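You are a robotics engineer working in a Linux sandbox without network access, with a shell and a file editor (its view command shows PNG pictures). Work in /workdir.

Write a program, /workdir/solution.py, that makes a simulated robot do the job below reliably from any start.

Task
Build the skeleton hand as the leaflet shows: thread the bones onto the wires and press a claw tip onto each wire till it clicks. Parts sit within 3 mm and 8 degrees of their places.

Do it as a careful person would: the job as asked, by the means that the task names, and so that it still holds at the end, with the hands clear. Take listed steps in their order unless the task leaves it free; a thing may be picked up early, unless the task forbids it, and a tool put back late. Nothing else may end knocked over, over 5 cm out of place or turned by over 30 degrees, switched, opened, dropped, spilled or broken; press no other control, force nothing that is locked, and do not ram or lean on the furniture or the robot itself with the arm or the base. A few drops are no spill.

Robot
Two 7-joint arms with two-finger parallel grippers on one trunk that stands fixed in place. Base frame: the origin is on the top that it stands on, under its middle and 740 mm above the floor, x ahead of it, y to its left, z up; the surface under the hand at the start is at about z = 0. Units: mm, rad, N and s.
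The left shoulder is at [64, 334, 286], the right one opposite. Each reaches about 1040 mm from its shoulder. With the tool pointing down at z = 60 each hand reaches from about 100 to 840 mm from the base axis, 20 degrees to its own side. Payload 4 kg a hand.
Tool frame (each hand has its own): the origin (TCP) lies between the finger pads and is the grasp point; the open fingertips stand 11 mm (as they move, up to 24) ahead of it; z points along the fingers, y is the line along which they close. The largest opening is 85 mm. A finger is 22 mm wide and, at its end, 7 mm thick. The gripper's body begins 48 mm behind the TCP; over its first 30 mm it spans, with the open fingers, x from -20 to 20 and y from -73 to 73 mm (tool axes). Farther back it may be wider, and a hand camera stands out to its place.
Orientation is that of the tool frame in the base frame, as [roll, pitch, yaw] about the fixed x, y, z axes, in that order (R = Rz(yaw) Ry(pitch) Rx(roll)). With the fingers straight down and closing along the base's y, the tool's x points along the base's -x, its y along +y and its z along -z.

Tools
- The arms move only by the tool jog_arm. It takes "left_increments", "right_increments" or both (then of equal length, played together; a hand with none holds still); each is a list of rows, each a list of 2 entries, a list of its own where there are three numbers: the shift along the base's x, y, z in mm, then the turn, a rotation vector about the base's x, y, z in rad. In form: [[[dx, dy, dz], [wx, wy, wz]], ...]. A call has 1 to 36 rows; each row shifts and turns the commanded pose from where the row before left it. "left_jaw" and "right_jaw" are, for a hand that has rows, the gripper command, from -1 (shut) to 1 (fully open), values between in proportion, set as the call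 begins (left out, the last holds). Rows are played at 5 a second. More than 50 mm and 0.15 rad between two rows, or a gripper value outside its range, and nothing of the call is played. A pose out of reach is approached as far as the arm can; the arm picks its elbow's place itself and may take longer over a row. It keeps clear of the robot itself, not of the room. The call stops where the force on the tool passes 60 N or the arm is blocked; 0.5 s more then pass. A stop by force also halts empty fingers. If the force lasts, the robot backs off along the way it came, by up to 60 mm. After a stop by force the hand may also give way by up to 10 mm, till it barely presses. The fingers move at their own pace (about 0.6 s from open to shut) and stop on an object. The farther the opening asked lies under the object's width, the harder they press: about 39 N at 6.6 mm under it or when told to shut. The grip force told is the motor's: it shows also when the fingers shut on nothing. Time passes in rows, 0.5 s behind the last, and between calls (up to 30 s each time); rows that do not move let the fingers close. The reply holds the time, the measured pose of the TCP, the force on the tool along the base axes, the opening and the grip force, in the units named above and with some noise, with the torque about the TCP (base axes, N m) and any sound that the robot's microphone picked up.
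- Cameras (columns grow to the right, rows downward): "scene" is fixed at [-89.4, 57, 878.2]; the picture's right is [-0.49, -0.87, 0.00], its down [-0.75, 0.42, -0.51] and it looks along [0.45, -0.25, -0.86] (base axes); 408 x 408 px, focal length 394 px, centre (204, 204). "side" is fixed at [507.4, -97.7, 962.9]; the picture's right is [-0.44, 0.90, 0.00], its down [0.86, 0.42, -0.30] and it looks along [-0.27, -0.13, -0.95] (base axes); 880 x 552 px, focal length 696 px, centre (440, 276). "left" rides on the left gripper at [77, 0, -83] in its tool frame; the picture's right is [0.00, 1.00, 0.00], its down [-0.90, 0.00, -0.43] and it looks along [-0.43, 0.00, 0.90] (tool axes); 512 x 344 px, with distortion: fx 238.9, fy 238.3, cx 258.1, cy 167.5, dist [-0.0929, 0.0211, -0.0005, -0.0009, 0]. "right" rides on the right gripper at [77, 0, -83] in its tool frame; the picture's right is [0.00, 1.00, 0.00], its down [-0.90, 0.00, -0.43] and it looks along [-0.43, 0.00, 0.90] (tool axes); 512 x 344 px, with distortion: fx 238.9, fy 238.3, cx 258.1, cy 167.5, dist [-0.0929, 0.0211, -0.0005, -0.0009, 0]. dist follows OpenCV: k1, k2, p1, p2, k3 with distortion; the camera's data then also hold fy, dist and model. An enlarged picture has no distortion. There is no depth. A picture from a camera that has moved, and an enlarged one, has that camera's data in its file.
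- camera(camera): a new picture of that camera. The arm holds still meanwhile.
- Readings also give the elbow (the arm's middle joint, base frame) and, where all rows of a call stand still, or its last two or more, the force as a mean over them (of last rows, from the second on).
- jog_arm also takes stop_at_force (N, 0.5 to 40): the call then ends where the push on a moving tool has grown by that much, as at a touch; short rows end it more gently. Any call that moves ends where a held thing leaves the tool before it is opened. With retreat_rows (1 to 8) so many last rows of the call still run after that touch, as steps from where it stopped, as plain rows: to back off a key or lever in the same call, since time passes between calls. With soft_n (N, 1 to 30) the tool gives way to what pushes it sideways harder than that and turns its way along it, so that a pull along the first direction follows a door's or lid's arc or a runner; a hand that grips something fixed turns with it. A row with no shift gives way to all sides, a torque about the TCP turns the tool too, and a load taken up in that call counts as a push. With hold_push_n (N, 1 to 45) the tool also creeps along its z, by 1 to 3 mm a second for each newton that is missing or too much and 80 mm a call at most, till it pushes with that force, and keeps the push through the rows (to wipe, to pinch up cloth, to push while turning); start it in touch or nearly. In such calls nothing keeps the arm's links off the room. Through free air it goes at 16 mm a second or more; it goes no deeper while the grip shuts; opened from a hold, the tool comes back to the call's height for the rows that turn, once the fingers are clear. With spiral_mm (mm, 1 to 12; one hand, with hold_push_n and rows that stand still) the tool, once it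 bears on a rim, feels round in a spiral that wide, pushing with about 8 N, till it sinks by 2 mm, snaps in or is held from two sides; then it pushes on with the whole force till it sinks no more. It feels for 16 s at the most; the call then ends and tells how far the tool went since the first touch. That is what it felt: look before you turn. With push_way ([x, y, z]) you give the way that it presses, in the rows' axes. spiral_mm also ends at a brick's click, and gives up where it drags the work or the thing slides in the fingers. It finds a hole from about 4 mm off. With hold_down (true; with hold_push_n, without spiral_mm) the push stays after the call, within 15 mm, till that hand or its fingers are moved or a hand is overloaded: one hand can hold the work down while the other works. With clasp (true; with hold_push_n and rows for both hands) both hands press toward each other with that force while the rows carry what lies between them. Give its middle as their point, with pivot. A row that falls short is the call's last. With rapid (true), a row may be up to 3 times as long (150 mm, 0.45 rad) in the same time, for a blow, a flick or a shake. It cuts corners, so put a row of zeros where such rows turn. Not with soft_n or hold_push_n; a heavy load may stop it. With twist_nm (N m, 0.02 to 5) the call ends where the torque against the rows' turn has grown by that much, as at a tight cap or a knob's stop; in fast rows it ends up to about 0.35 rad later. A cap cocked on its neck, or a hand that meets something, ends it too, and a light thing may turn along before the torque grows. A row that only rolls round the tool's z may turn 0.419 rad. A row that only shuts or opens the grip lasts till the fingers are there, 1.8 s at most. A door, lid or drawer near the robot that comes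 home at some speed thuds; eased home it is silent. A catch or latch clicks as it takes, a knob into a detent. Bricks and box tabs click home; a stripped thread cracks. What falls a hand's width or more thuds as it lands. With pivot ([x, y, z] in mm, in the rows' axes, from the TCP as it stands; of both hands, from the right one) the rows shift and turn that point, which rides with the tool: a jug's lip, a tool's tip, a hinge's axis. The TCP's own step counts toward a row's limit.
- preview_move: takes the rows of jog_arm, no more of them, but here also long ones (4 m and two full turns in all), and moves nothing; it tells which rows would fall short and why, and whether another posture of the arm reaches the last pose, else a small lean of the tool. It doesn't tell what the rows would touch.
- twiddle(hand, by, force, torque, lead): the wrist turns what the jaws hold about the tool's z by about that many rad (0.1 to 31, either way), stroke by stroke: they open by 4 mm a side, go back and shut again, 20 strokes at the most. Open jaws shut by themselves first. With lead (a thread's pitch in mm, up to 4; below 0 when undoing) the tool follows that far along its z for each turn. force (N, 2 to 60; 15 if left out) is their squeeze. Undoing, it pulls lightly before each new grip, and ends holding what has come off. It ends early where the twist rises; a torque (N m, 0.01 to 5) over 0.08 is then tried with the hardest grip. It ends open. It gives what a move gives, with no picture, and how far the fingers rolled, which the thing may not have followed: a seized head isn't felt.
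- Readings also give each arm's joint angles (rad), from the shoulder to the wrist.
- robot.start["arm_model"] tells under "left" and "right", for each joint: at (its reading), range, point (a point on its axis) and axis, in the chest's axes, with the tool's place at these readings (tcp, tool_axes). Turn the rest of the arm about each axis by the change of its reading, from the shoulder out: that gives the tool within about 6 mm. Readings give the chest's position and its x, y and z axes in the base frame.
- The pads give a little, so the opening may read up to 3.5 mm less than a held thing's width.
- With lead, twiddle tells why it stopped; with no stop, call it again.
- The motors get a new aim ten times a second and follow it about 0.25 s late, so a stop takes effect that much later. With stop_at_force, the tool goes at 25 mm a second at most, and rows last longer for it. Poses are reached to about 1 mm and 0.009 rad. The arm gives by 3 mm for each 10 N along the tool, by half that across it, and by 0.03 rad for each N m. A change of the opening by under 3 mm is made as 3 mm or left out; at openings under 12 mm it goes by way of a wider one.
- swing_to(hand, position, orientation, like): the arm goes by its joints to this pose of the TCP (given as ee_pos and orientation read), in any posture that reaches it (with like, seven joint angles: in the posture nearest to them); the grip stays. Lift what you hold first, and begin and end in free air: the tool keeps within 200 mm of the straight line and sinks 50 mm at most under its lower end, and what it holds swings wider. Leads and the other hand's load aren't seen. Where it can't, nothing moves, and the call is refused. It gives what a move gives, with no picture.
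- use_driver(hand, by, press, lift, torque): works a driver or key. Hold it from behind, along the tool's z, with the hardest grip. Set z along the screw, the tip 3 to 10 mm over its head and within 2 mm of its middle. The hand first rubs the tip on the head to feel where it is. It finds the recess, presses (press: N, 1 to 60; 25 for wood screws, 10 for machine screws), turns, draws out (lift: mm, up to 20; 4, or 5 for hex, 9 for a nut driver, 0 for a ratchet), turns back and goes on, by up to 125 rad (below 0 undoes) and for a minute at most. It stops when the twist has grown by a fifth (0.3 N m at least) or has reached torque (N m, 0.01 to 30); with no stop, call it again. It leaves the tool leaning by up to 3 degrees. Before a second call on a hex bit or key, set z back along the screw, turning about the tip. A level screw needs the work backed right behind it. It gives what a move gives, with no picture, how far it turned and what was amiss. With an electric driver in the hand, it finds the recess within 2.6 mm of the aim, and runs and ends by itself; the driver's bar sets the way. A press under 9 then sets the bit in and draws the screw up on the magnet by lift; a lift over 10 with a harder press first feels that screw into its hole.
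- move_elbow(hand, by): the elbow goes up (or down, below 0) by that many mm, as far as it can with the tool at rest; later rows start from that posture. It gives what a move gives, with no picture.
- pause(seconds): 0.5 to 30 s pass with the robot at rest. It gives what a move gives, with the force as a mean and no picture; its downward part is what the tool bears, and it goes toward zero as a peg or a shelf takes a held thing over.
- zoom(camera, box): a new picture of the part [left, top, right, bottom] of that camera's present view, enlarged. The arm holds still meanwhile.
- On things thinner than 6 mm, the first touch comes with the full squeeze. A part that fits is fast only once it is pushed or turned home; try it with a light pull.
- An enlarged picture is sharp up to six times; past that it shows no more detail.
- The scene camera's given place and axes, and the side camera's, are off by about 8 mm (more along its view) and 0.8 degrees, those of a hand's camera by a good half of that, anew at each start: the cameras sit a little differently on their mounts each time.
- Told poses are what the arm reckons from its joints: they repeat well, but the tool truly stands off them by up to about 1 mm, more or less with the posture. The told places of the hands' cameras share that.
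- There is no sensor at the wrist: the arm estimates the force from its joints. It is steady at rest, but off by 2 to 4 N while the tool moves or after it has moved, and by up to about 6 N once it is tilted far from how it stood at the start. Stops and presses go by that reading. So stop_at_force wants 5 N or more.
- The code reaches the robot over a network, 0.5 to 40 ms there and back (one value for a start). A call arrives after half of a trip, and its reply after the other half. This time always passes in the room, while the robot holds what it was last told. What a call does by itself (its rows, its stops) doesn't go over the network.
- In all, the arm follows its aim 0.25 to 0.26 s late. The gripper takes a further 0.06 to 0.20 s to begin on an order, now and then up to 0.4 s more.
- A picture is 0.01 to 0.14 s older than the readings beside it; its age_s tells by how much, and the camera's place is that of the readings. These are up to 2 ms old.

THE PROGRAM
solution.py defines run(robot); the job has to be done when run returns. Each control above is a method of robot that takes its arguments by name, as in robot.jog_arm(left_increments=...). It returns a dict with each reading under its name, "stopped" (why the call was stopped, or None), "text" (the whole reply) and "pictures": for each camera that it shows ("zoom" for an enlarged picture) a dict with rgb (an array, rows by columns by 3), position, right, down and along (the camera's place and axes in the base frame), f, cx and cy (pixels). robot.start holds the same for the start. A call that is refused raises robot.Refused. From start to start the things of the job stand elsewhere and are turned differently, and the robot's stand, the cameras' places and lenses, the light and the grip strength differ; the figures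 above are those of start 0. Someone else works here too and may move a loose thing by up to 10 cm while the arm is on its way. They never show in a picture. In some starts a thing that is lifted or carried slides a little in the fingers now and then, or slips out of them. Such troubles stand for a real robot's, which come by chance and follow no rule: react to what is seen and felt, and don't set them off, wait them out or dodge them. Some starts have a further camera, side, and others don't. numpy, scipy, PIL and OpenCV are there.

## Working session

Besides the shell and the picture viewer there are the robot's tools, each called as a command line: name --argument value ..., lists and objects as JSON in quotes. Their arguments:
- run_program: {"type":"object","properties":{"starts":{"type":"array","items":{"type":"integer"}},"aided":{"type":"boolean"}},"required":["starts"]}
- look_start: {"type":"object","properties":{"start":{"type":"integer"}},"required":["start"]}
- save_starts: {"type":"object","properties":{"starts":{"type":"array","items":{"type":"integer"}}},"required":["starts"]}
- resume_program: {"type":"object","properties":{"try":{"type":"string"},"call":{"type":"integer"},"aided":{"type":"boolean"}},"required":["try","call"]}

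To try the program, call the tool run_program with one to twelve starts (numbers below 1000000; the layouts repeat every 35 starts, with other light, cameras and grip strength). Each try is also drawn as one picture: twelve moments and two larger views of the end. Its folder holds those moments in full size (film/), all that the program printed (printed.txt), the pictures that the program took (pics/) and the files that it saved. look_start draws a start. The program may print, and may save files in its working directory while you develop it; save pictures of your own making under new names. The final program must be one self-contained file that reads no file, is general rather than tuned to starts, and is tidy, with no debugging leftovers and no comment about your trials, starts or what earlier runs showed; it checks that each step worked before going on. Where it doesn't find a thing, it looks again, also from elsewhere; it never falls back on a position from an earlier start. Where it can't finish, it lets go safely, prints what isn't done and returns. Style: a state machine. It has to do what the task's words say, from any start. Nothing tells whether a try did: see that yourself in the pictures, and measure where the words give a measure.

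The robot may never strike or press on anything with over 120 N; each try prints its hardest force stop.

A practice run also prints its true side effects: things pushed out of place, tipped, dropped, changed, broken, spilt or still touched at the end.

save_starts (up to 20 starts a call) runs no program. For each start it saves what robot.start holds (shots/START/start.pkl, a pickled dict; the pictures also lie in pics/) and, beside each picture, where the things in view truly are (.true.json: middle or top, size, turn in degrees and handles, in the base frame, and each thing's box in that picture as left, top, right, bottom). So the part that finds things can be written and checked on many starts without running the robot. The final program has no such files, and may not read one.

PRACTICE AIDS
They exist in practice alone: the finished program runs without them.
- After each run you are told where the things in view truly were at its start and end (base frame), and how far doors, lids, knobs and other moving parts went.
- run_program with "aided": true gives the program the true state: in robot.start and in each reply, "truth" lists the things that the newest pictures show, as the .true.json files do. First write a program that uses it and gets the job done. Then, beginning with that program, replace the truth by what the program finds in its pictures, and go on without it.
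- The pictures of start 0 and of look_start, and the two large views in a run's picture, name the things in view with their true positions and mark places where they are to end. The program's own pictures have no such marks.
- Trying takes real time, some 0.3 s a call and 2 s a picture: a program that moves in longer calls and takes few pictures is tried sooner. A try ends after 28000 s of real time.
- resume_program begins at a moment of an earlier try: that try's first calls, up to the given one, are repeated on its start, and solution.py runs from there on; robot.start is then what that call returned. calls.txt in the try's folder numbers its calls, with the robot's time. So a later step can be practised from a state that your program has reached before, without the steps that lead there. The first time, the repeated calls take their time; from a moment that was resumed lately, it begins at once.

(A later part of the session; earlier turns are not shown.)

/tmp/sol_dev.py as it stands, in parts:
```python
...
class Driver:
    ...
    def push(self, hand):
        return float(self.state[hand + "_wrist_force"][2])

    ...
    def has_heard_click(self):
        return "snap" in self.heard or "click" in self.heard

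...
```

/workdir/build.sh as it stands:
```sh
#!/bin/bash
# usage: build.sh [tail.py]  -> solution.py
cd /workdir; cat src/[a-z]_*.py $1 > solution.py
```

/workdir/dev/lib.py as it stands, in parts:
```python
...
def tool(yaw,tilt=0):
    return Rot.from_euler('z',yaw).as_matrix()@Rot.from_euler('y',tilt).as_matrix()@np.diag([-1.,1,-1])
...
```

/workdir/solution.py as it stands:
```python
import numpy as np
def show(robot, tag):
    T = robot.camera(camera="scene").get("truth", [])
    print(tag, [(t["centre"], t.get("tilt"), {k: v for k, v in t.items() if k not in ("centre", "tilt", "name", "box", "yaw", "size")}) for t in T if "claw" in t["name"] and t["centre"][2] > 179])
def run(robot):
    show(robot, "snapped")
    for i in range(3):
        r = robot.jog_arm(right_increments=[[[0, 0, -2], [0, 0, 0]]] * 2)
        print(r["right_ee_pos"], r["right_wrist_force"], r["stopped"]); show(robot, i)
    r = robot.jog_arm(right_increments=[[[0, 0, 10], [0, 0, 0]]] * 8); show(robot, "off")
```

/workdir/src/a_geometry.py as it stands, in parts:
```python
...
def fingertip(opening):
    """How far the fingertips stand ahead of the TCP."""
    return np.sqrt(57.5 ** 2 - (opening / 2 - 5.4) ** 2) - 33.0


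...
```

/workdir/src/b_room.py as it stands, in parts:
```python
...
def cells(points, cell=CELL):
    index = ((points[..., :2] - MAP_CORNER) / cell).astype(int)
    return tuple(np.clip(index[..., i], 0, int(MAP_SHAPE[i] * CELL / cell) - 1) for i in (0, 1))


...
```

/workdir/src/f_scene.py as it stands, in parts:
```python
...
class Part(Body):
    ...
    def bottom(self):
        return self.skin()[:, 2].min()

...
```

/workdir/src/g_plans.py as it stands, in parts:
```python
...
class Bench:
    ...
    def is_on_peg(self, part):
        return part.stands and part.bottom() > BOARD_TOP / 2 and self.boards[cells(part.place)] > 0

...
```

```bash
cd /workdir && cat > /tmp/e.py <<'EOF'
from dev.ed import ed
ed('h', '''        had_clicked, touch = driver.has_heard_click(), point - fingertip(0) * tool[:, 2]
''', '''        touch = point - fingertip(0) * tool[:, 2]
''', '''                tcp, axes = self.pose
                shift = 0.7''', '''                (tcp, axes), had_clicked = self.pose, driver.has_heard_click()
                shift = 0.7''', '''                push = driver.push(self.hand)
                if driver.has_heard_click() and (not had_clicked or push > 22) or push > HARDEST_PUSH:
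''', '''                if driver.push(self.hand) > (HELD_PUSH if had_clicked else HARDEST_PUSH):
''', '''guides it over the wire and presses till it clicks."""''', '''guides it over the wire and presses it past its click."""''')
EOF
./py /tmp/e.py; W=200 ./lv 048_start103 318 640 | grep -v "fit \|INSPECT\|CARRY\|AIM\|THREAD\|CHECK" | grep -v "move.*corner [0-9.]* $\|move.*depth" | cut -c1-200 | head -50
```

```text
[322] t=352 SURVEY right ('long bone', 3)
 palm [402.72 -103.74 -2.26] -0.34 [745. -730.] s(234 -291 14|1.00) l(298 -410 21|1.00) s(382 203 10|-0.00) c(458 -422 9|-0.28) c(269 13 9|-0.28) c(365 -262 9|-0.28) s(233 -59 14|1.00) s(319 -230 14|1
[403] t=404 CHOOSE left ('long bone', 3)
 grip right stand part [298.05 -410.37 21. ] [0. 0. 1.] tcp [298.05 -418.68 54.61] tilt -20 y [-1. 0.] 36.0 None fail 0.0
 grip right stand part [297.4 -410.28 21. ] [-0. 0. 1.] tcp [297.23 -418.59 54.61] tilt -20 y [-1. 0.02] 36.0 None fail 0.0
[408] t=437 PICK right ('long bone', 3)
[417] t=447 TAKE_UP right ('long bone', 3)
[429] t=464 BACK_OFF right ('long bone', 3)
[441] t=473 BACK_OFF right ('long bone', 3)
[461] t=492 CHOOSE right ('long bone', 2)
 grip right mount part [464.27 -307.56 32.06] [0. 0. 1.] tcp [464.27 -307.56 37.97] tilt 0 y [0.87 0.5 ] 36.0 None fail 2.0
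[465] t=498 SEARCH right ('long bone', 2)
 palm [402.62 -103.31 -0.02] -0.343 [745. -730.] s(234 -291 14|1.00) s(382 203 10|-0.00) c(269 13 9|-0.28) s(233 -59 14|1.00) s(319 -230 14|1.00) c(367 -255 9|-0.28) c(456 -233 9|-0.28) c(458 -421 9|-
[473] t=505 CHOOSE right ('long bone', 2)
 grip right mount part [520.67 -274.88 33.63] [0. 0. 1.] tcp [520.67 -274.88 53.45] tilt 0 y [-0.5 0.87] 36.0 None fail 0.0
 grip right mount part [515.94 -281.04 32.76] [-0. -0. 1.] tcp [515.94 -281.04 52.57] tilt 0 y [-0.5 0.87] 36.0 None fail 0.0
[478] t=520 PICK right ('long bone', 2)
[485] t=527 TAKE_UP right ('long bone', 2)
[504] t=556 CHOOSE right ('short bone', 4)
 grip right mount part [318.81 -229.9 13.5 ] [0. 0. 1.] tcp [318.81 -229.9 40.82] tilt 0 y [0.71 0.71] 36.0 None fail 0.0
 grip right mount part [318.56 -228.5 13.5 ] [-0. 0. 1.] tcp [318.56 -228.5 40.82] tilt 0 y [0.71 0.71] 36.0 None fail 0.0
[508] t=562 PICK right ('short bone', 4)
[519] t=573 CHOOSE right ('short bone', 4)
 grip right mount part [232.6 -59.22 13.5 ] [0. 0. 1.] tcp [232.6 -59.22 26.92] tilt 0 y [-0.5 0.87] 36.0 None fail 0.0
 grip right mount part [232.62 -59.21 13.5 ] [-0. 0. 1.] tcp [232.62 -59.21 26.92] tilt 0 y [-0.5 0.87] 36.0 None fail 0.0
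[523] t=578 PICK right ('short bone', 4)
[532] t=587 TAKE_UP right ('short bone', 4)
[552] t=608 CHOOSE right ('short bone', 1)
 grip left mount part [233.67 -290.56 13.5 ] [0. 0. 1.] tcp [233.67 -290.56 26.92] tilt 0 y [-0.5 -0.87] 36.0 None fail 0.0
 grip left mount part [233.17 -287.44 13.5 ] [0. -0. 1.] tcp [233.17 -287.44 26.92] tilt 0 y [-0.5 -0.87] 36.0 None fail 0.0
[558] t=626 PICK left ('short bone', 1)
[567] t=635 TAKE_UP left ('short bone', 1)
[587] t=654 CHOOSE left ('short bone', 3)
 grip left mount part [318.17 -228.38 13.45] [-0. 0. 1.] tcp [318.17 -228.38 26.87] tilt 0 y [-0.97 0.26] 36.0 None fail 1.0
[591] t=659 SEARCH left ('short bone', 3)
 palm [402.07 -101.61 -0.07] -0.333 [745. -730.] s(382 203 10|-0.00) c(269 13 9|-0.28) c(456 -233 9|-0.28) c(458 -421 9|-0.28) c(465 -248 9|-0.28) c(365 -252 9|-0.28) s(269 -298 14|1.00)
[599] t=668 CHOOSE left ('short bone', 3)
 grip left mount part [269.09 -298.27 13.5 ] [0. 0. 1.] tcp [269.09 -298.27 26.92] tilt 0 y [-0.26 -0.97] 36.0 None fail 0.0
 grip left mount part [268.75 -298.6 13.5 ] [0. -0. 1.] tcp [268.75 -298.6 26.92] tilt 0 y [-0.26 -0.97] 36.0 None fail 0.0
[603] t=678 PICK left ('short bone', 3)
[612] t=688 TAKE_UP left ('short bone', 3)
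[630] t=704 CHOOSE left ('short bone', 2)
 grip left lay part [382.28 203.21 10.46] [0.96 0.28 -0. ] tcp [394.19 206.64 27.28] tilt 0 y [0.28 -0.96] 36.0 None fail 0.0
 grip left lay part [381.43 203.18 10.48] [0.97 0.25 0. ] tcp [393.44 206.29 27.29] tilt 0 y [0.25 -0.97] 36.0 None fail 0.0
[634] t=711 PICK left ('short bone', 2)
[640] t=718 TAKE_UP left ('short bone', 2)
```

View /workdir/runs/048_start103/film.png

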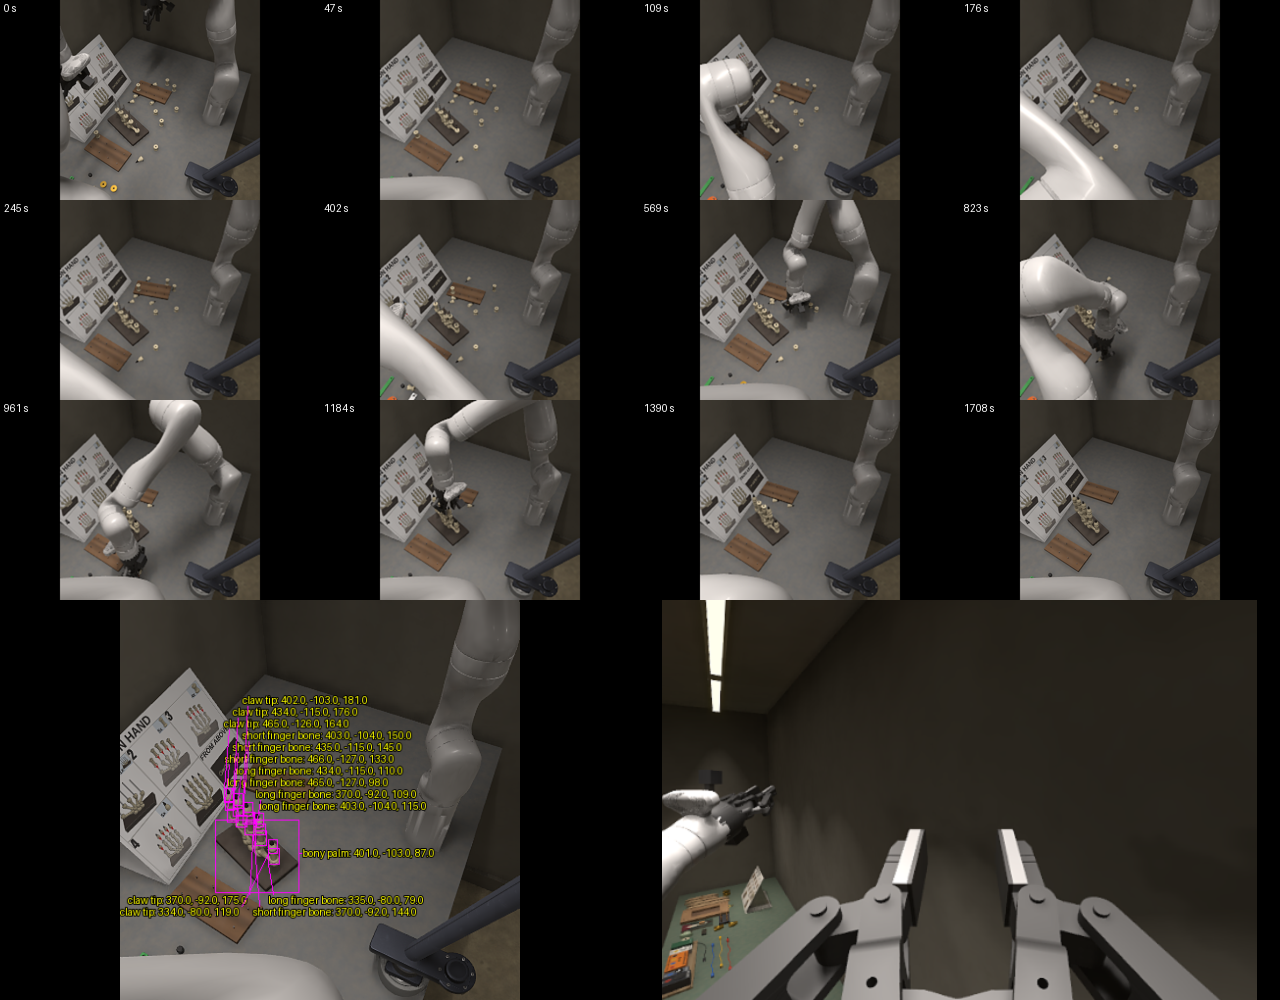

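```bash
cd /workdir && cat > /tmp/e.py <<'EOF'
from dev.ed import ed
ed('g', '''    def is_on_peg(self, part):
        return part.stands and part.bottom() > BOARD_TOP / 2 and self.boards[cells(part.place)] > 0

''', '', '''if part.bottom() > BOARD_TOP / 2 else 0''', '''if part.is_raised else 0''')
ed('f', '''    def adopt(self, other):''', '''    @property
    def is_raised(self):
        """Whether it rests on something higher than the bench top, such as a peg board."""
        return self.bottom() > BOARD_TOP / 2

    def adopt(self, other):''')
ed('h', 'self.draw_off if self.bench.is_on_peg(part) else', 'self.draw_off if part.stands and part.is_raised else')
EOF
./py /tmp/e.py; grep -H -B1 -A12 "NUDGE" runs/04[48]_start*/log.txt | sed 's/runs.//; s/log.txt.//; s/  */ /g' | grep -v "fit " | cut -c1-190 | head -60; ./lv 044_start51 0 2000 | grep -B12 -A3 "TROUBLE" | cut -c1-150
```

```text
044_start16/ move 813 [331.0, -38.1, 37.1] F [1.6, 1.8, 1.3] w 0.0 corner 12.8 
044_start16/[813] t=1072 NUDGE right ('claw tip', 2)
044_start16/ move 814 [354.0, -62.4, 42.6] F [0.4, 3.2, 1.2] w 0.0 corner 18.2 stopped in row 11 (right hand): the force on the tool changed by as mu 
044_start16/[815] t=1076 SEARCH right ('claw tip', 2)
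044_start16/ palm [ 304.81 -190.96 0.53] -1.632 [ 695. -780.] c(362 -69 9|-0.28) cpu 2.9
044_start16/[823] t=1087 CHOOSE right ('claw tip', 2)
044_start16/ grip right shift part [361.95 -68.89 9.12] [ 0.76 0.59 -0.28] tcp [363.25 -69.93 29.57] tilt 12 y [-0.99 0.13] 43.8001417155977 None fail 1.0 cpu 0.7
044_start16/[823] t=1087 INSPECT right ('claw tip', 2)
044_start16/ grip right shift part [362.36 -69.15 9.12] [ 0.76 0.58 -0.28] tcp [363.66 -70.19 29.57] tilt 12 y [-0.99 0.13] 43.79908451698512 None fail 1.0 cpu 0.8
044_start16/[827] t=1096 PICK right ('claw tip', 2)
044_start16/ move 831 [363.2, -70.0, 33.8] F [0.4, 2.6, -0.6] w 44.0 corner 7.7 
--
044_start51/ move 714 [332.0, -38.7, 37.2] F [-0.8, -0.9, 1.4] w 0.0 corner 12.8 
044_start51/[714] t=972 NUDGE left ('claw tip', 2)
044_start51/ move 715 [382.5, -89.6, 41.4] F [-1.2, -3.7, 6.8] w 0.0 corner 17.0 
044_start51/[716] t=978 SEARCH left ('claw tip', 2)
044_start51/ palm [ 302.84 -190.79 0.81] -1.631 [ 689. -780.] c(374 -79 9|-0.28) cpu 7.4
044_start51/[724] t=988 CHOOSE left ('claw tip', 2)
044_start51/ grip left stand part [374.27 -78.82 9.13] [ 0.36 0.89 -0.28] tcp [379.02 -67.22 23.56] tilt 55 y [-0.93 0.38] 34.0 None fail 1.0 cpu 0.2
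044_start51/[724] t=988 INSPECT left ('claw tip', 2)
044_start51/ grip left stand part [374.26 -78.24 9.13] [ 0.35 0.89 -0.28] tcp [378.87 -66.58 23.56] tilt 55 y [-0.93 0.37] 34.0 None fail 1.0 cpu 0.6
044_start51/[728] t=1002 PICK left ('claw tip', 2)
044_start51/ move 735 [379.5, -67.2, 27.2] F [-2.8, -3.0, 1.7] w 34.1 corner 4.2 
--
048_start103/ move 1024 [492.7, -246.4, 40.4] F [-1.1, 2.5, -0.3] w 0.0 corner 13.9 
048_start103/[1024] t=1276 NUDGE left ('claw tip', 3)
048_start103/ move 1025 [468.3, -246.4, 42.4] F [3.3, 2.9, 2.5] w 0.0 corner 15.9 
048_start103/[1026] t=1280 SEARCH left ('claw tip', 3)
048_start103/ palm [ 402.59 -104.73 0.56] -0.341 [ 745. -730.] c(365 -253 9|-0.28) c(456 -247 9|-0.28) cpu 2.8
048_start103/[1034] t=1291 CHOOSE left ('claw tip', 3)
048_start103/ grip left shift part [ 455.75 -247.31 9.1 ] [-0.87 -0.41 -0.28] tcp [ 454.98 -241.65 32.57] tilt 12 y [-0.94 0.34] 46.360394850006735 None fail 1.0 cpu 0.9
048_start103/[1034] t=1291 INSPECT left ('claw tip', 3)
048_start103/ grip left shift part [ 455.23 -248.08 9.1 ] [-0.87 -0.4 -0.28] tcp [ 454.51 -242.41 29.57] tilt 12 y [-0.94 0.35] 38.36021308205756 None fail 1.0 cpu 0.9
048_start103/[1038] t=1300 PICK left ('claw tip', 3)
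048_start103/ move 1042 [453.6, -242.8, 33.4] F [-1.8, 1.4, 0.2] w 38.7 corner 7.3 
--
048_start103/ move 1099 [479.8, -250.1, 39.3] F [0.1, 1.3, 1.9] w 0.0 corner 12.8 
048_start103/[1099] t=1406 NUDGE left ('claw tip', 3)
048_start103/ move 1100 [456.0, -242.9, 41.3] F [3.0, 4.2, 1.5] w 0.0 corner 14.8 
048_start103/[1101] t=1409 SEARCH left ('claw tip', 3)
048_start103/ palm [ 402.59 -104.73 0.56] -0.341 [ 745. -730.] c(366 -252 9|-0.28) c(440 -244 9|-0.28) cpu 3.5
048_start103/[1109] t=1416 CHOOSE left ('claw tip', 3)
048_start103/ grip right lay part [ 439.53 -243.9 9.12] [-0.59 -0.76 -0.28] tcp [ 444.58 -237.46 27.14] tilt 0 y [ 0.79 -0.62] 34.0 None fail 3.0 cpu 0.7
048_start103/[1110] t=1428 INSPECT right ('claw tip', 3)
048_start103/ grip right lay part [ 439.75 -246.76 9.12] [-0.6 -0.75 -0.28] tcp [ 444.32 -240.97 27.14] tilt 0 y [ 0.79 -0.62] 30.0 None fail 3.0 cpu 0.8
048_start103/[1114] t=1435 PICK right ('claw tip', 3)
048_start103/ move 1118 [443.6, -241.7, 30.8] F [0.2, -0.4, 1.0] w 30.0 corner 6.5 
--
048_start59/ move 984 [316.4, -267.5, 41.2] F [0.5, -0.2, 7.5] w 0.0 corner 14.7 
048_start59/[984] t=1272 NUDGE right ('claw tip', 2)
048_start59/ move 985 [317.6, -266.8, 41.0] F [1.3, 1.5, 2.0] w 0.0 corner 14.5 stopped in row 2 (right hand): the force on the tool changed by as muc 
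048_start59/[986] t=1274 SEARCH right ('claw tip', 2)
048_start59/ palm [ 258.96 -220.13 1.24] -1.653 [ 640. -830.] c(320 -236 9|-0.28) cpu 10.2
048_start59/[994] t=1284 CHOOSE right ('claw tip', 2)
048_start59/ grip left nudge part [ 319.77 -236.47 9.13] [-0.09 0.96 -0.28] tcp [ 312.43 -263.85 39.41] tilt -17 y [-0.26 -0.97] 0 [ 27.18 101.42 0. ] fail 3.0 cpu 1.8
048_start59/[995] t=1301 INSPECT left ('claw tip', 2)
048_start59/ grip left nudge part [ 319.53 -235.73 9.13] [-0.08 0.96 -0.28] tcp [ 312.2 -263.1 39.41] tilt -17 y [-0.26 -0.97] 0 [ 27.18 101.42 0. ] fail 3.0 cpu 1.3
048_start59/[1000] t=1313 PICK left ('claw tip', 2)
048_start59/ move 1004 [310.8, -261.5, 43.7] F [-0.5, 0.9, 2.3] w 0.0 corner 17.2 
--
[684] t=934 PRESS left ('claw tip', 3)
 move 686 [302.4, -224.2, 231.2] F [-1.6, -0.4, 0.1] w 0.0 corner 206.9 
 move 687 [302.5, -225.2, 231.4] F [-1.4, 0.3, -0.7] w 0.0 corner 207.1 
 move 688 [301.9, -224.0, 232.5] F [-2.1, -0.4, -0.2] w 0.0 corner 208.1 
 move 689 [301.4, -224.4, 232.4] F [-0.4, -0.3, 0.1] w 0.0 corner 208.1 
 move 690 [302.0, -225.5, 222.9] F [-0.8, -0.2, 1.2] w 0.0 corner 198.6 row 13 T 
 move 691 [301.8, -225.1, 222.8] F [-0.6, -2.2, 5.3] w 0.0 corner 198.4 
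 move 692 [301.6, -226.3, 222.5] F [-1.8, -0.5, 10.9] w 0.0 corner 198.1 
 move 693 [301.6, -226.6, 222.3] F [-1.0, -1.3, 15.8] w 0.0 corner 197.9 
 move 694 [302.0, -226.3, 222.1] F [-0.5, -1.0, 21.6] w 0.0 corner 197.7 
 move 695 [301.0, -225.8, 221.6] F [-0.1, -0.9, 25.4] w 0.0 corner 197.1 
 move 696 [301.2, -224.4, 218.2] F [-1.7, -0.4, 2.1] w 0.0 corner 193.9 row 2 (left hand): the force on the tool passed its limit a ['heard: snap']
 TROUBLE row 2 (left hand): the force on the tool passed its limit at 60 N (the readings are from after the stop)[301.2 -224.4 218.2] [1.24 0.78 0.19 
[696] t=949 RECOVER left ('claw tip', 3)
 move 697 [301.7, -224.7, 217.3] F [-1.5, -0.8, 2.4] w 32.9 corner 193.0 
 move 698 [301.1, -224.7, 250.6] F [-0.6, 0.6, 0.1] w 32.9 corner 226.3 
```

```bash
cd /workdir && ./build.sh && cat > dev/lint.py <<'EOF'
import ast, re, collections
src = open('/workdir/solution.py').read(); tree = ast.parse(src)
print('lines', src.count('\n'), 'long', [i + 1 for i, l in enumerate(src.split('\n')) if len(l) > 120], 'trailing', [i + 1 for i, l in enumerate(src.split('\n')) if l != l.rstrip()])
loads = collections.Counter([n.id for n in ast.walk(tree) if isinstance(n, ast.Name) and isinstance(n.ctx, ast.Load)] + [n.attr for n in ast.walk(tree) if isinstance(n, ast.Attribute) and isinstance(n.ctx, ast.Load)])
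defs = [n.name for n in ast.walk(tree) if isinstance(n, (ast.FunctionDef, ast.ClassDef))] + [n.id for n in ast.walk(tree) if isinstance(n, ast.Name) and isinstance(n.ctx, ast.Store)] + [n.attr for n in ast.walk(tree) if isinstance(n, ast.Attribute) and isinstance(n.ctx, ast.Store)]
print('unused', sorted({d for d in defs if not loads[d] and d not in ('_', '__init__')}))
for f in [n for n in ast.walk(tree) if isinstance(n, ast.FunctionDef)]:
    st = {n.id for n in ast.walk(f) if isinstance(n, ast.Name) and isinstance(n.ctx, ast.Store)} | {a.arg for a in f.args.args}
    ld = {n.id for n in ast.walk(f) if isinstance(n, ast.Name) and isinstance(n.ctx, ast.Load)}
    if st - ld - {'_', 'self'}: print('unused in', f.name, st - ld - {'_', 'self'})
import builtins
known = set(defs) | set(dir(builtins)) | {a.arg for n in ast.walk(tree) if isinstance(n, ast.arguments) for a in n.args + n.kwonlyargs + [x for x in (n.vararg, n.kwarg) if x]} | {(a.asname or a.name) for n in ast.walk(tree) if isinstance(n, (ast.Import, ast.ImportFrom)) for a in n.names} | {n.name for n in ast.walk(tree) if isinstance(n, ast.ExceptHandler)}
print('undefined', {n.id for n in ast.walk(tree) if isinstance(n, ast.Name)} - known)
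print('words', re.findall(r'(?i).*\b(?:debug|todo|trial run|open\(|truth|pickle)\b.*', src))
EOF
./py dev/lint.py; cp solution.py dev/final_candidate_1.py; echo '{}' > dev/opt.json; ./build.sh dev/t_log.py; df -h /workdir | tail -1
```

```text
lines 2093 long [] trailing []
unused ['__add__']
undefined set()
words []
/dev/vda        252G   11G   71G  14% /
```

run_program --starts '[71,72,73,74,75,76,77,78,80,81,82]'

```text
start 71: the program ran to its end; ended at 1083 s after 843 calls; force stops 0; side effects: none; picture: runs/050_start71/film.png
truly, at the start (base frame, mm): bony palm middle [297.0, -195.0, 87.0], turned -90.0 degrees; long finger bone middle [133.0, 47.0, 10.0], turned 16.0 degrees; long finger bone middle [228.0, -318.0, 21.0], turned 24.0 degrees; long finger bone middle [220.0, -11.0, 10.0], turned 118.0 degrees; long finger bone middle [441.0, -270.0, 21.0], turned 6.0 degrees; long finger bone middle [401.0, -328.0, 21.0], turned 178.0 degrees; short finger bone middle [202.0, -173.0, 14.0], turned -100.0 degrees; short finger bone middle [215.0, -478.0, 14.0], turned 34.0 degrees; short finger bone middle [179.0, -76.0, 14.0], turned 14.0 degrees; short finger bone middle [385.0, -284.0, 14.0], turned 55.0 degrees; claw tip middle [183.0, -280.0, 7.0], turned 70.0 degrees; claw tip middle [289.0, -493.0, 7.0], turned -54.0 degrees; claw tip middle [406.0, -14.0, 19.0], turned 79.0 degrees; claw tip middle [190.0, -237.0, 7.0], turned 179.0 degrees; claw tip middle [269.0, -342.0, 12.0], turned 143.0 degrees; drying board middle [349.0, -406.0, 10.0], turned -94.0 degrees
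truly, at the end (base frame, mm): bony palm middle [297.0, -195.0, 87.0], turned -90.0 degrees; long finger bone middle [297.0, -196.0, 115.0], turned -23.0 degrees; long finger bone middle [297.0, -124.0, 79.0], turned -67.0 degrees; long finger bone middle [296.0, -230.0, 110.0], turned -155.0 degrees; long finger bone middle [296.0, -263.0, 98.0], turned 53.0 degrees; long finger bone middle [296.0, -162.0, 109.0], turned -161.0 degrees; short finger bone middle [296.0, -263.0, 133.0], turned -67.0 degrees; short finger bone middle [297.0, -196.0, 150.0], turned 60.0 degrees; short finger bone middle [296.0, -230.0, 145.0], turned -28.0 degrees; short finger bone middle [296.0, -162.0, 144.0], turned 12.0 degrees; claw tip middle [297.0, -230.0, 176.0], turned -44.0 degrees; claw tip middle [297.0, -162.0, 175.0], turned -123.0 degrees; claw tip middle [297.0, -263.0, 164.0], turned -162.0 degrees; claw tip middle [297.0, -124.0, 118.0], turned -11.0 degrees; claw tip middle [296.0, -196.0, 181.0], turned -110.0 degrees
set_down: stopped in row 17 (right hand): the held thing left the tool; the commanded pose is now the measured one
The hand is built.

start 72: the program ran to its end; ended at 1191 s after 944 calls; force stops 0; side effects: none; picture: runs/050_start72/film.png
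truly, at the start (base frame, mm): bony palm middle [186.0, -237.0, 87.0], turned -93.0 degrees; long finger bone middle [327.0, -87.0, 21.0], turned -160.0 degrees; long finger bone middle [444.0, -323.0, 21.0], turned 142.0 degrees; long finger bone middle [239.0, -34.0, 33.0], turned 166.0 degrees; long finger bone middle [274.0, -480.0, 21.0], turned -154.0 degrees; long finger bone middle [421.0, -197.0, 21.0], turned -128.0 degrees; short finger bone middle [150.0, 56.0, 14.0], turned 11.0 degrees; short finger bone middle [380.0, -499.0, 14.0], turned -145.0 degrees; short finger bone middle [427.0, -71.0, 14.0], turned 17.0 degrees; short finger bone middle [455.0, -478.0, 14.0], turned 158.0 degrees; claw tip middle [390.0, -104.0, 7.0], turned -2.0 degrees; claw tip middle [368.0, -242.0, 7.0], turned -87.0 degrees; claw tip middle [367.0, -332.0, 7.0], turned -68.0 degrees; claw tip middle [219.0, -423.0, 7.0], turned -43.0 degrees; claw tip middle [243.0, -343.0, 7.0], turned 140.0 degrees; drying board middle [347.0, -395.0, 10.0], turned -90.0 degrees
truly, at the end (base frame, mm): bony palm middle [186.0, -237.0, 87.0], turned -93.0 degrees; long finger bone middle [190.0, -166.0, 79.0], turned -173.0 degrees; long finger bone middle [186.0, -238.0, 115.0], turned 108.0 degrees; long finger bone middle [182.0, -305.0, 98.0], turned -86.0 degrees; long finger bone middle [184.0, -272.0, 110.0], turned -41.0 degrees; long finger bone middle [188.0, -204.0, 109.0], turned -145.0 degrees; short finger bone middle [187.0, -204.0, 144.0], turned -54.0 degrees; short finger bone middle [184.0, -272.0, 145.0], turned -109.0 degrees; short finger bone middle [182.0, -305.0, 133.0], turned 1.0 degrees; short finger bone middle [186.0, -238.0, 150.0], turned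 -132.0 degrees; claw tip middle [188.0, -204.0, 175.0], turned 63.0 degrees; claw tip middle [184.0, -271.0, 176.0], turned -91.0 degrees; claw tip middle [182.0, -305.0, 164.0], turned -143.0 degrees; claw tip middle [190.0, -166.0, 118.0], turned 64.0 degrees; claw tip middle [186.0, -238.0, 182.0], turned -10.0 degrees
set_down: stopped in row 1 (left hand): the held thing left the tool; the commanded pose is now the measured one
The hand is built.

start 73: the program ran to its end; ended at 1065 s after 821 calls; force stops 0; side effects: none; picture: runs/050_start73/film.png
truly, at the start (base frame, mm): bony palm middle [297.0, -95.0, 87.0], turned -90.0 degrees; long finger bone middle [381.0, -58.0, 21.0], turned 137.0 degrees; long finger bone middle [416.0, -382.0, 21.0], turned -21.0 degrees; long finger bone middle [349.0, 149.0, 33.0], turned 153.0 degrees; long finger bone middle [454.0, -58.0, 21.0], turned 111.0 degrees; long finger bone middle [463.0, -284.0, 13.0], turned -88.0 degrees; short finger bone middle [234.0, 118.0, 14.0], turned -7.0 degrees; short finger bone middle [348.0, -222.0, 14.0], turned -17.0 degrees; short finger bone middle [433.0, -2.0, 14.0], turned -10.0 degrees; short finger bone middle [199.0, -77.0, 14.0], turned 170.0 degrees; claw tip middle [202.0, -163.0, 7.0], turned 48.0 degrees; claw tip middle [361.0, -392.0, 7.0], turned 146.0 degrees; claw tip middle [212.0, -6.0, 7.0], turned -61.0 degrees; claw tip middle [222.0, -337.0, 7.0], turned 164.0 degrees; claw tip middle [236.0, -250.0, 7.0], turned -31.0 degrees; leaflet middle [581.0, -100.0, 133.0], turned -90.0 degrees
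truly, at the end (base frame, mm): bony palm middle [297.0, -95.0, 87.0], turned -90.0 degrees; long finger bone middle [297.0, -24.0, 79.0], turned 62.0 degrees; long finger bone middle [297.0, -130.0, 110.0], turned -9.0 degrees; long finger bone middle [297.0, -62.0, 109.0], turned 162.0 degrees; long finger bone middle [297.0, -163.0, 98.0], turned -169.0 degrees; long finger bone middle [297.0, -96.0, 115.0], turned 23.0 degrees; short finger bone middle [297.0, -96.0, 150.0], turned 22.0 degrees; short finger bone middle [298.0, -62.0, 144.0], turned -23.0 degrees; short finger bone middle [297.0, -129.0, 145.0], turned -12.0 degrees; short finger bone middle [297.0, -163.0, 133.0], turned -158.0 degrees; claw tip middle [297.0, -62.0, 175.0], turned -70.0 degrees; claw tip middle [297.0, -96.0, 181.0], turned -19.0 degrees; claw tip middle [297.0, -24.0, 118.0], turned 36.0 degrees; claw tip middle [297.0, -163.0, 164.0], turned -39.0 degrees; claw tip middle [297.0, -130.0, 176.0], turned -95.0 degrees
The hand is built.

start 74: the program ran to its end; ended at 1131 s after 874 calls; force stops 0; side effects: none; picture: runs/050_start74/film.png
truly, at the start (base frame, mm): bony palm middle [220.0, -27.0, 87.0], turned -84.0 degrees; long finger bone middle [423.0, 213.0, 21.0], turned -18.0 degrees; long finger bone middle [362.0, -109.0, 21.0], turned 35.0 degrees; long finger bone middle [342.0, -168.0, 21.0], turned 170.0 degrees; long finger bone middle [358.0, -367.0, 21.0], turned 97.0 degrees; long finger bone middle [257.0, -332.0, 21.0], turned 39.0 degrees; short finger bone middle [129.0, 88.0, 14.0], turned 81.0 degrees; short finger bone middle [367.0, -47.0, 14.0], turned 49.0 degrees; short finger bone middle [404.0, 101.0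, 14.0], turned 59.0 degrees; short finger bone middle [313.0, -335.0, 14.0], turned -84.0 degrees; claw tip middle [148.0, 186.0, 7.0], turned 62.0 degrees; claw tip middle [394.0, -331.0, 7.0], turned -65.0 degrees; claw tip middle [370.0, 248.0, 7.0], turned 158.0 degrees; claw tip middle [187.0, -348.0, 7.0], turned -139.0 degrees; claw tip middle [157.0, -243.0, 7.0], turned 178.0 degrees; leaflet middle [531.0, -50.0, 133.0], turned -90.0 degrees
truly, at the end (base frame, mm): bony palm middle [219.0, -29.0, 87.0], turned -85.0 degrees; long finger bone middle [221.0, -64.0, 110.0], turned -109.0 degrees; long finger bone middle [212.0, 41.0, 79.0], turned 60.0 degrees; long finger bone middle [224.0, -97.0, 98.0], turned 173.0 degrees; long finger bone middle [219.0, -30.0, 115.0], turned 105.0 degrees; long finger bone middle [215.0, 4.0, 109.0], turned 106.0 degrees; short finger bone middle [216.0, 4.0, 144.0], turned 100.0 degrees; short finger bone middle [225.0, -97.0, 133.0], turned 38.0 degrees; short finger bone middle [221.0, -64.0, 145.0], turned 2.0 degrees; short finger bone middle [219.0, -30.0, 150.0], turned -33.0 degrees; claw tip middle [219.0, -30.0, 181.0], turned -64.0 degrees; claw tip middle [222.0, -64.0, 178.0], turned -170.0 degrees; claw tip middle [225.0, -96.0, 164.0], turned -64.0 degrees; claw tip middle [216.0, 4.0, 175.0], turned 97.0 degrees; claw tip middle [212.0, 42.0, 118.0], turned 106.0 degrees
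The hand is built.

start 75: the program ran to its end; ended at 952 s after 745 calls; force stops 0; side effects: none; picture: runs/050_start75/film.png
truly, at the start (base frame, mm): bony palm middle [296.0, -158.0, 87.0], turned 91.0 degrees; long finger bone middle [548.0, 134.0, 21.0], turned -48.0 degrees; long finger bone middle [281.0, -370.0, 21.0], turned 105.0 degrees; long finger bone middle [161.0, 95.0, 21.0], turned -146.0 degrees; long finger bone middle [442.0, -211.0, 21.0], turned -95.0 degrees; long finger bone middle [343.0, -405.0, 21.0], turned -32.0 degrees; short finger bone middle [235.0, 103.0, 14.0], turned 102.0 degrees; short finger bone middle [472.0, -85.0, 14.0], turned -112.0 degrees; short finger bone middle [402.0, -19.0, 14.0], turned 74.0 degrees; short finger bone middle [479.0, -427.0, 14.0], turned 35.0 degrees; claw tip middle [504.0, -152.0, 7.0], turned -18.0 degrees; claw tip middle [425.0, -119.0, 7.0], turned -62.0 degrees; claw tip middle [466.0, 136.0, 7.0], turned -179.0 degrees; claw tip middle [419.0, -258.0, 7.0], turned 121.0 degrees; claw tip middle [470.0, -262.0, 7.0], turned -101.0 degrees; drying board middle [397.0, 50.0, 10.0], turned -90.0 degrees
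truly, at the end (base frame, mm): bony palm middle [295.0, -158.0, 87.0], turned 91.0 degrees; long finger bone middle [297.0, -192.0, 109.0], turned -47.0 degrees; long finger bone middle [295.0, -124.0, 110.0], turned 55.0 degrees; long finger bone middle [296.0, -157.0, 115.0], turned -178.0 degrees; long finger bone middle [297.0, -229.0, 79.0], turned -112.0 degrees; long finger bone middle [294.0, -91.0, 98.0], turned -21.0 degrees; short finger bone middle [295.0, -124.0, 145.0], turned 43.0 degrees; short finger bone middle [296.0, -191.0, 144.0], turned -111.0 degrees; short finger bone middle [294.0, -91.0, 133.0], turned 69.0 degrees; short finger bone middle [295.0, -158.0, 150.0], turned 24.0 degrees; claw tip middle [296.0, -191.0, 175.0], turned -136.0 degrees; claw tip middle [294.0, -91.0, 164.0], turned 111.0 degrees; claw tip middle [295.0, -157.0, 181.0], turned -71.0 degrees; claw tip middle [297.0, -229.0, 118.0], turned 49.0 degrees; claw tip middle [295.0, -123.0, 176.0], turned 77.0 degrees
The hand is built.

start 76: the program ran to its end; ended at 975 s after 799 calls; force stops 0; side effects: none; picture: runs/050_start76/film.png
truly, at the start (base frame, mm): bony palm middle [361.0, -114.0, 87.0], turned 88.0 degrees; long finger bone middle [505.0, -33.0, 21.0], turned -174.0 degrees; long finger bone middle [227.0, -168.0, 21.0], turned -38.0 degrees; long finger bone middle [522.0, 151.0, 21.0], turned 59.0 degrees; long finger bone middle [259.0, -412.0, 21.0], turned -69.0 degrees; long finger bone middle [451.0, -232.0, 21.0], turned -139.0 degrees; short finger bone middle [473.0, -120.0, 14.0], turned -169.0 degrees; short finger bone middle [499.0, -227.0, 14.0], turned -52.0 degrees; short finger bone middle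 [474.0, 51.0, 26.0], turned 123.0 degrees; short finger bone middle [410.0, -409.0, 14.0], turned 59.0 degrees; claw tip middle [244.0, -232.0, 7.0], turned 6.0 degrees; claw tip middle [322.0, -316.0, 19.0], turned -53.0 degrees; claw tip middle [233.0, -51.0, 7.0], turned 50.0 degrees; claw tip middle [325.0, -420.0, 7.0], turned -102.0 degrees; claw tip middle [221.0, -104.0, 7.0], turned 163.0 degrees; drying board middle [307.0, -325.0, 10.0], turned -88.0 degrees
truly, at the end (base frame, mm): bony palm middle [361.0, -114.0, 87.0], turned 88.0 degrees; long finger bone middle [359.0, -146.0, 109.0], turned -106.0 degrees; long finger bone middle [357.0, -184.0, 79.0], turned -37.0 degrees; long finger bone middle [362.0, -79.0, 110.0], turned 19.0 degrees; long finger bone middle [361.0, -113.0, 115.0], turned -58.0 degrees; long finger bone middle [363.0, -46.0, 98.0], turned -116.0 degrees; short finger bone middle [363.0, -46.0, 133.0], turned -171.0 degrees; short finger bone middle [359.0, -147.0, 144.0], turned 6.0 degrees; short finger bone middle [362.0, -79.0, 145.0], turned 91.0 degrees; short finger bone middle [361.0, -113.0, 150.0], turned 66.0 degrees; claw tip middle [359.0, -147.0, 175.0], turned 104.0 degrees; claw tip middle [362.0, -79.0, 176.0], turned 87.0 degrees; claw tip middle [363.0, -46.0, 164.0], turned 67.0 degrees; claw tip middle [361.0, -113.0, 183.0], turned -69.0 degrees; claw tip middle [358.0, -185.0, 118.0], turned -94.0 degrees
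The hand is built.

start 77: the program ran to its end; ended at 1251 s after 992 calls; force stops 0; side effects: none; picture: runs/050_start77/film.png
truly, at the start (base frame, mm): bony palm middle [297.0, -195.0, 87.0], turned -90.0 degrees; long finger bone middle [426.0, 122.0, 21.0], turned 137.0 degrees; long finger bone middle [457.0, -286.0, 21.0], turned -139.0 degrees; long finger bone middle [357.0, -69.0, 21.0], turned 178.0 degrees; long finger bone middle [462.0, -386.0, 10.0], turned 97.0 degrees; long finger bone middle [479.0, -467.0, 21.0], turned 176.0 degrees; short finger bone middle [316.0, -14.0, 26.0], turned -67.0 degrees; short finger bone middle [210.0, -352.0, 14.0], turned -78.0 degrees; short finger bone middle [412.0, -123.0, 14.0], turned -131.0 degrees; short finger bone middle [179.0, -220.0, 14.0], turned 159.0 degrees; claw tip middle [245.0, -49.0, 7.0], turned 90.0 degrees; claw tip middle [303.0, -320.0, 7.0], turned -154.0 degrees; claw tip middle [242.0, 80.0, 7.0], turned 49.0 degrees; claw tip middle [407.0, -218.0, 7.0], turned 12.0 degrees; claw tip middle [348.0, -454.0, 19.0], turned 23.0 degrees; pin cap middle [369.0, 112.0, 7.0], turned -90.0 degrees
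truly, at the end (base frame, mm): bony palm middle [296.0, -196.0, 87.0], turned -90.0 degrees; long finger bone middle [295.0, -231.0, 110.0], turned 115.0 degrees; long finger bone middle [296.0, -263.0, 98.0], turned 154.0 degrees; long finger bone middle [296.0, -125.0, 79.0], turned -174.0 degrees; long finger bone middle [295.0, -197.0, 115.0], turned 112.0 degrees; long finger bone middle [295.0, -163.0, 109.0], turned -98.0 degrees; short finger bone middle [295.0, -197.0, 150.0], turned 112.0 degrees; short finger bone middle [295.0, -231.0, 145.0], turned -49.0 degrees; short finger bone middle [295.0, -162.0, 144.0], turned -159.0 degrees; short finger bone middle [295.0, -263.0, 133.0], turned 144.0 degrees; claw tip middle [296.0, -231.0, 178.0], turned -152.0 degrees; claw tip middle [296.0, -264.0, 164.0], turned -156.0 degrees; claw tip middle [295.0, -163.0, 175.0], turned 163.0 degrees; claw tip middle [296.0, -125.0, 118.0], turned -73.0 degrees; claw tip middle [295.0, -196.0, 181.0], turned 109.0 degrees
The hand is built.

start 78: the program ran to its end; ended at 1521 s after 1166 calls; force stops 0; side effects: none; picture: runs/050_start78/film.png
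truly, at the start (base frame, mm): bony palm middle [227.0, -178.0, 87.0], turned 35.0 degrees; long finger bone middle [446.0, -15.0, 21.0], turned -154.0 degrees; long finger bone middle [459.0, -399.0, 10.0], turned 59.0 degrees; long finger bone middle [153.0, 14.0, 10.0], turned -66.0 degrees; long finger bone middle [260.0, -368.0, 33.0], turned -99.0 degrees; long finger bone middle [385.0, -347.0, 21.0], turned 170.0 degrees; short finger bone middle [461.0, 140.0, 14.0], turned 116.0 degrees; short finger bone middle [414.0, -438.0, 14.0], turned -140.0 degrees; short finger bone middle [150.0, 108.0, 10.0], turned 98.0 degrees; short finger bone middle [474.0, -226.0, 14.0], turned -123.0 degrees; claw tip middle [470.0, -184.0, 7.0], turned -3.0 degrees; claw tip middle [419.0, -71.0, 7.0], turned -122.0 degrees; claw tip middle [467.0, -58.0, 7.0], turned 118.0 degrees; claw tip middle [394.0, -248.0, 7.0], turned -145.0 degrees; claw tip middle [317.0, -36.0, 7.0], turned 156.0 degrees; pin cap middle [419.0, 162.0, 7.0], turned -90.0 degrees
truly, at the end (base frame, mm): bony palm middle [227.0, -178.0, 87.0], turned 35.0 degrees; long finger bone middle [169.0, -219.0, 79.0], turned -174.0 degrees; long finger bone middle [228.0, -177.0, 115.0], turned -99.0 degrees; long finger bone middle [255.0, -158.0, 110.0], turned -33.0 degrees; long finger bone middle [200.0, -197.0, 109.0], turned -140.0 degrees; long finger bone middle [282.0, -139.0, 98.0], turned -109.0 degrees; short finger bone middle [255.0, -158.0, 145.0], turned 77.0 degrees; short finger bone middle [200.0, -197.0, 144.0], turned -58.0 degrees; short finger bone middle [227.0, -177.0, 150.0], turned 108.0 degrees; short finger bone middle [281.0, -138.0, 133.0], turned -133.0 degrees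; claw tip middle [255.0, -158.0, 176.0], turned 6.0 degrees; claw tip middle [200.0, -197.0, 175.0], turned -15.0 degrees; claw tip middle [282.0, -138.0, 164.0], turned -136.0 degrees; claw tip middle [227.0, -177.0, 181.0], turned 142.0 degrees; claw tip middle [169.0, -219.0, 118.0], turned -114.0 degrees
set_down: stopped in row 12 (left hand): the held thing left the tool; the commanded pose is now the measured one
aim: stopped in row 11 (right hand): the held thing left the tool; the commanded pose is now the measured one
The hand is built.

start 80: the program ran to its end; ended at 1036 s after 833 calls; force stops 0; side effects: none; picture: runs/050_start80/film.png
truly, at the start (base frame, mm): bony palm middle [192.0, 82.0, 87.0], turned -108.0 degrees; long finger bone middle [505.0, 64.0, 21.0], turned -156.0 degrees; long finger bone middle [357.0, 144.0, 21.0], turned 44.0 degrees; long finger bone middle [284.0, 347.0, 21.0], turned 131.0 degrees; long finger bone middle [434.0, 117.0, 21.0], turned 104.0 degrees; long finger bone middle [326.0, -52.0, 33.0], turned -110.0 degrees; short finger bone middle [315.0, 200.0, 14.0], turned 92.0 degrees; short finger bone middle [346.0, -169.0, 14.0], turned 25.0 degrees; short finger bone middle [478.0, 171.0, 14.0], turned -31.0 degrees; short finger bone middle [274.0, -57.0, 14.0], turned -116.0 degrees; claw tip middle [253.0, 421.0, 7.0], turned -39.0 degrees; claw tip middle [250.0, -92.0, 7.0], turned 71.0 degrees; claw tip middle [270.0, 282.0, 7.0], turned -139.0 degrees; claw tip middle [493.0, -77.0, 19.0], turned -79.0 degrees; claw tip middle [458.0, 87.0, 7.0], turned 117.0 degrees; pin cap middle [419.0, 460.0, 7.0], turned -90.0 degrees
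truly, at the end (base frame, mm): bony palm middle [192.0, 81.0, 87.0], turned -108.0 degrees; long finger bone middle [182.0, 48.0, 110.0], turned 108.0 degrees; long finger bone middle [214.0, 149.0, 79.0], turned 49.0 degrees; long finger bone middle [191.0, 80.0, 115.0], turned 126.0 degrees; long finger bone middle [202.0, 112.0, 109.0], turned 92.0 degrees; long finger bone middle [171.0, 17.0, 98.0], turned -115.0 degrees; short finger bone middle [202.0, 113.0, 144.0], turned 74.0 degrees; short finger bone middle [181.0, 48.0, 145.0], turned 95.0 degrees; short finger bone middle [192.0, 80.0, 150.0], turned -18.0 degrees; short finger bone middle [171.0, 17.0, 133.0], turned -74.0 degrees; claw tip middle [192.0, 81.0, 181.0], turned -44.0 degrees; claw tip middle [171.0, 17.0, 164.0], turned -132.0 degrees; claw tip middle [202.0, 113.0, 175.0], turned 178.0 degrees; claw tip middle [181.0, 48.0, 176.0], turned -153.0 degrees; claw tip middle [214.0, 149.0, 118.0], turned 163.0 degrees
The hand is built.

start 81: the program ran to its end; ended at 949 s after 796 calls; force stops 0; side effects: none; picture: runs/050_start81/film.png
truly, at the start (base frame, mm): bony palm middle [258.0, -25.0, 87.0], turned 117.0 degrees; long finger bone middle [265.0, 234.0, 21.0], turned 44.0 degrees; long finger bone middle [499.0, -358.0, 21.0], turned -65.0 degrees; long finger bone middle [435.0, 82.0, 21.0], turned -117.0 degrees; long finger bone middle [367.0, -325.0, 10.0], turned -10.0 degrees; long finger bone middle [261.0, -315.0, 21.0], turned 138.0 degrees; short finger bone middle [458.0, -47.0, 14.0], turned -30.0 degrees; short finger bone middle [508.0, -300.0, 14.0], turned 139.0 degrees; short finger bone middle [531.0, 201.0, 14.0],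 turned -58.0 degrees; short finger bone middle [468.0, -157.0, 14.0], turned 4.0 degrees; claw tip middle [405.0, -78.0, 7.0], turned -31.0 degrees; claw tip middle [472.0, -103.0, 7.0], turned 2.0 degrees; claw tip middle [504.0, -179.0, 7.0], turned -77.0 degrees; claw tip middle [442.0, -328.0, 7.0], turned 126.0 degrees; claw tip middle [346.0, -324.0, 7.0], turned -63.0 degrees; drying board middle [397.0, -245.0, 10.0], turned -90.0 degrees
truly, at the end (base frame, mm): bony palm middle [256.0, -26.0, 87.0], turned 117.0 degrees; long finger bone middle [225.0, 35.0, 98.0], turned -20.0 degrees; long finger bone middle [240.0, 6.0, 110.0], turned 32.0 degrees; long finger bone middle [288.0, -89.0, 79.0], turned -86.0 degrees; long finger bone middle [255.0, -25.0, 115.0], turned -83.0 degrees; long finger bone middle [270.0, -55.0, 109.0], turned -173.0 degrees; short finger bone middle [225.0, 35.0, 133.0], turned 2.0 degrees; short finger bone middle [255.0, -25.0, 150.0], turned 93.0 degrees; short finger bone middle [240.0, 5.0, 145.0], turned -36.0 degrees; short finger bone middle [271.0, -55.0, 144.0], turned 5.0 degrees; claw tip middle [271.0, -55.0, 175.0], turned -111.0 degrees; claw tip middle [240.0, 5.0, 176.0], turned 140.0 degrees; claw tip middle [256.0, -25.0, 181.0], turned -65.0 degrees; claw tip middle [225.0, 35.0, 164.0], turned -88.0 degrees; claw tip middle [288.0, -89.0, 118.0], turned 128.0 degrees
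The hand is built.

start 82: the program ran to its end; ended at 1111 s after 880 calls; force stops 0; side effects: none; picture: runs/050_start82/film.png
truly, at the start (base frame, mm): bony palm middle [392.0, -76.0, 87.0], turned -176.0 degrees; long finger bone middle [410.0, -221.0, 21.0], turned 19.0 degrees; long finger bone middle [227.0, -216.0, 21.0], turned 34.0 degrees; long finger bone middle [250.0, 8.0, 21.0], turned -44.0 degrees; long finger bone middle [480.0, -181.0, 21.0], turned -52.0 degrees; long finger bone middle [518.0, -404.0, 21.0], turned 100.0 degrees; short finger bone middle [476.0, 173.0, 14.0], turned 176.0 degrees; short finger bone middle [263.0, -166.0, 14.0], turned 0.0 degrees; short finger bone middle [525.0, 119.0, 14.0], turned -83.0 degrees; short finger bone middle [423.0, -458.0, 14.0], turned 60.0 degrees; claw tip middle [473.0, 127.0, 7.0], turned -92.0 degrees; claw tip middle [480.0, -235.0, 7.0], turned 105.0 degrees; claw tip middle [224.0, -74.0, 7.0], turned -166.0 degrees; claw tip middle [302.0, -234.0, 7.0], turned -8.0 degrees; claw tip middle [526.0, -456.0, 7.0], turned -44.0 degrees; drying board middle [397.0, 50.0, 10.0], turned -90.0 degrees
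truly, at the end (base frame, mm): bony palm middle [392.0, -75.0, 87.0], turned -176.0 degrees; long finger bone middle [324.0, -80.0, 98.0], turned -10.0 degrees; long finger bone middle [357.0, -77.0, 110.0], turned 70.0 degrees; long finger bone middle [425.0, -72.0, 109.0], turned -12.0 degrees; long finger bone middle [463.0, -69.0, 79.0], turned -18.0 degrees; long finger bone middle [391.0, -75.0, 115.0], turned 117.0 degrees; short finger bone middle [425.0, -73.0, 144.0], turned 107.0 degrees; short finger bone middle [324.0, -80.0, 133.0], turned 5.0 degrees; short finger bone middle [391.0, -75.0, 150.0], turned 78.0 degrees; short finger bone middle [357.0, -77.0, 145.0], turned 66.0 degrees; claw tip middle [357.0, -77.0, 177.0], turned 164.0 degrees; claw tip middle [324.0, -80.0, 165.0], turned 5.0 degrees; claw tip middle [463.0, -70.0, 118.0], turned -69.0 degrees; claw tip middle [425.0, -73.0, 175.0], turned -160.0 degrees; claw tip middle [391.0, -75.0, 181.0], turned -150.0 degrees
aim: stopped in row 19 (left hand): the held thing left the tool; the commanded pose is now the measured one
The hand is built.
```

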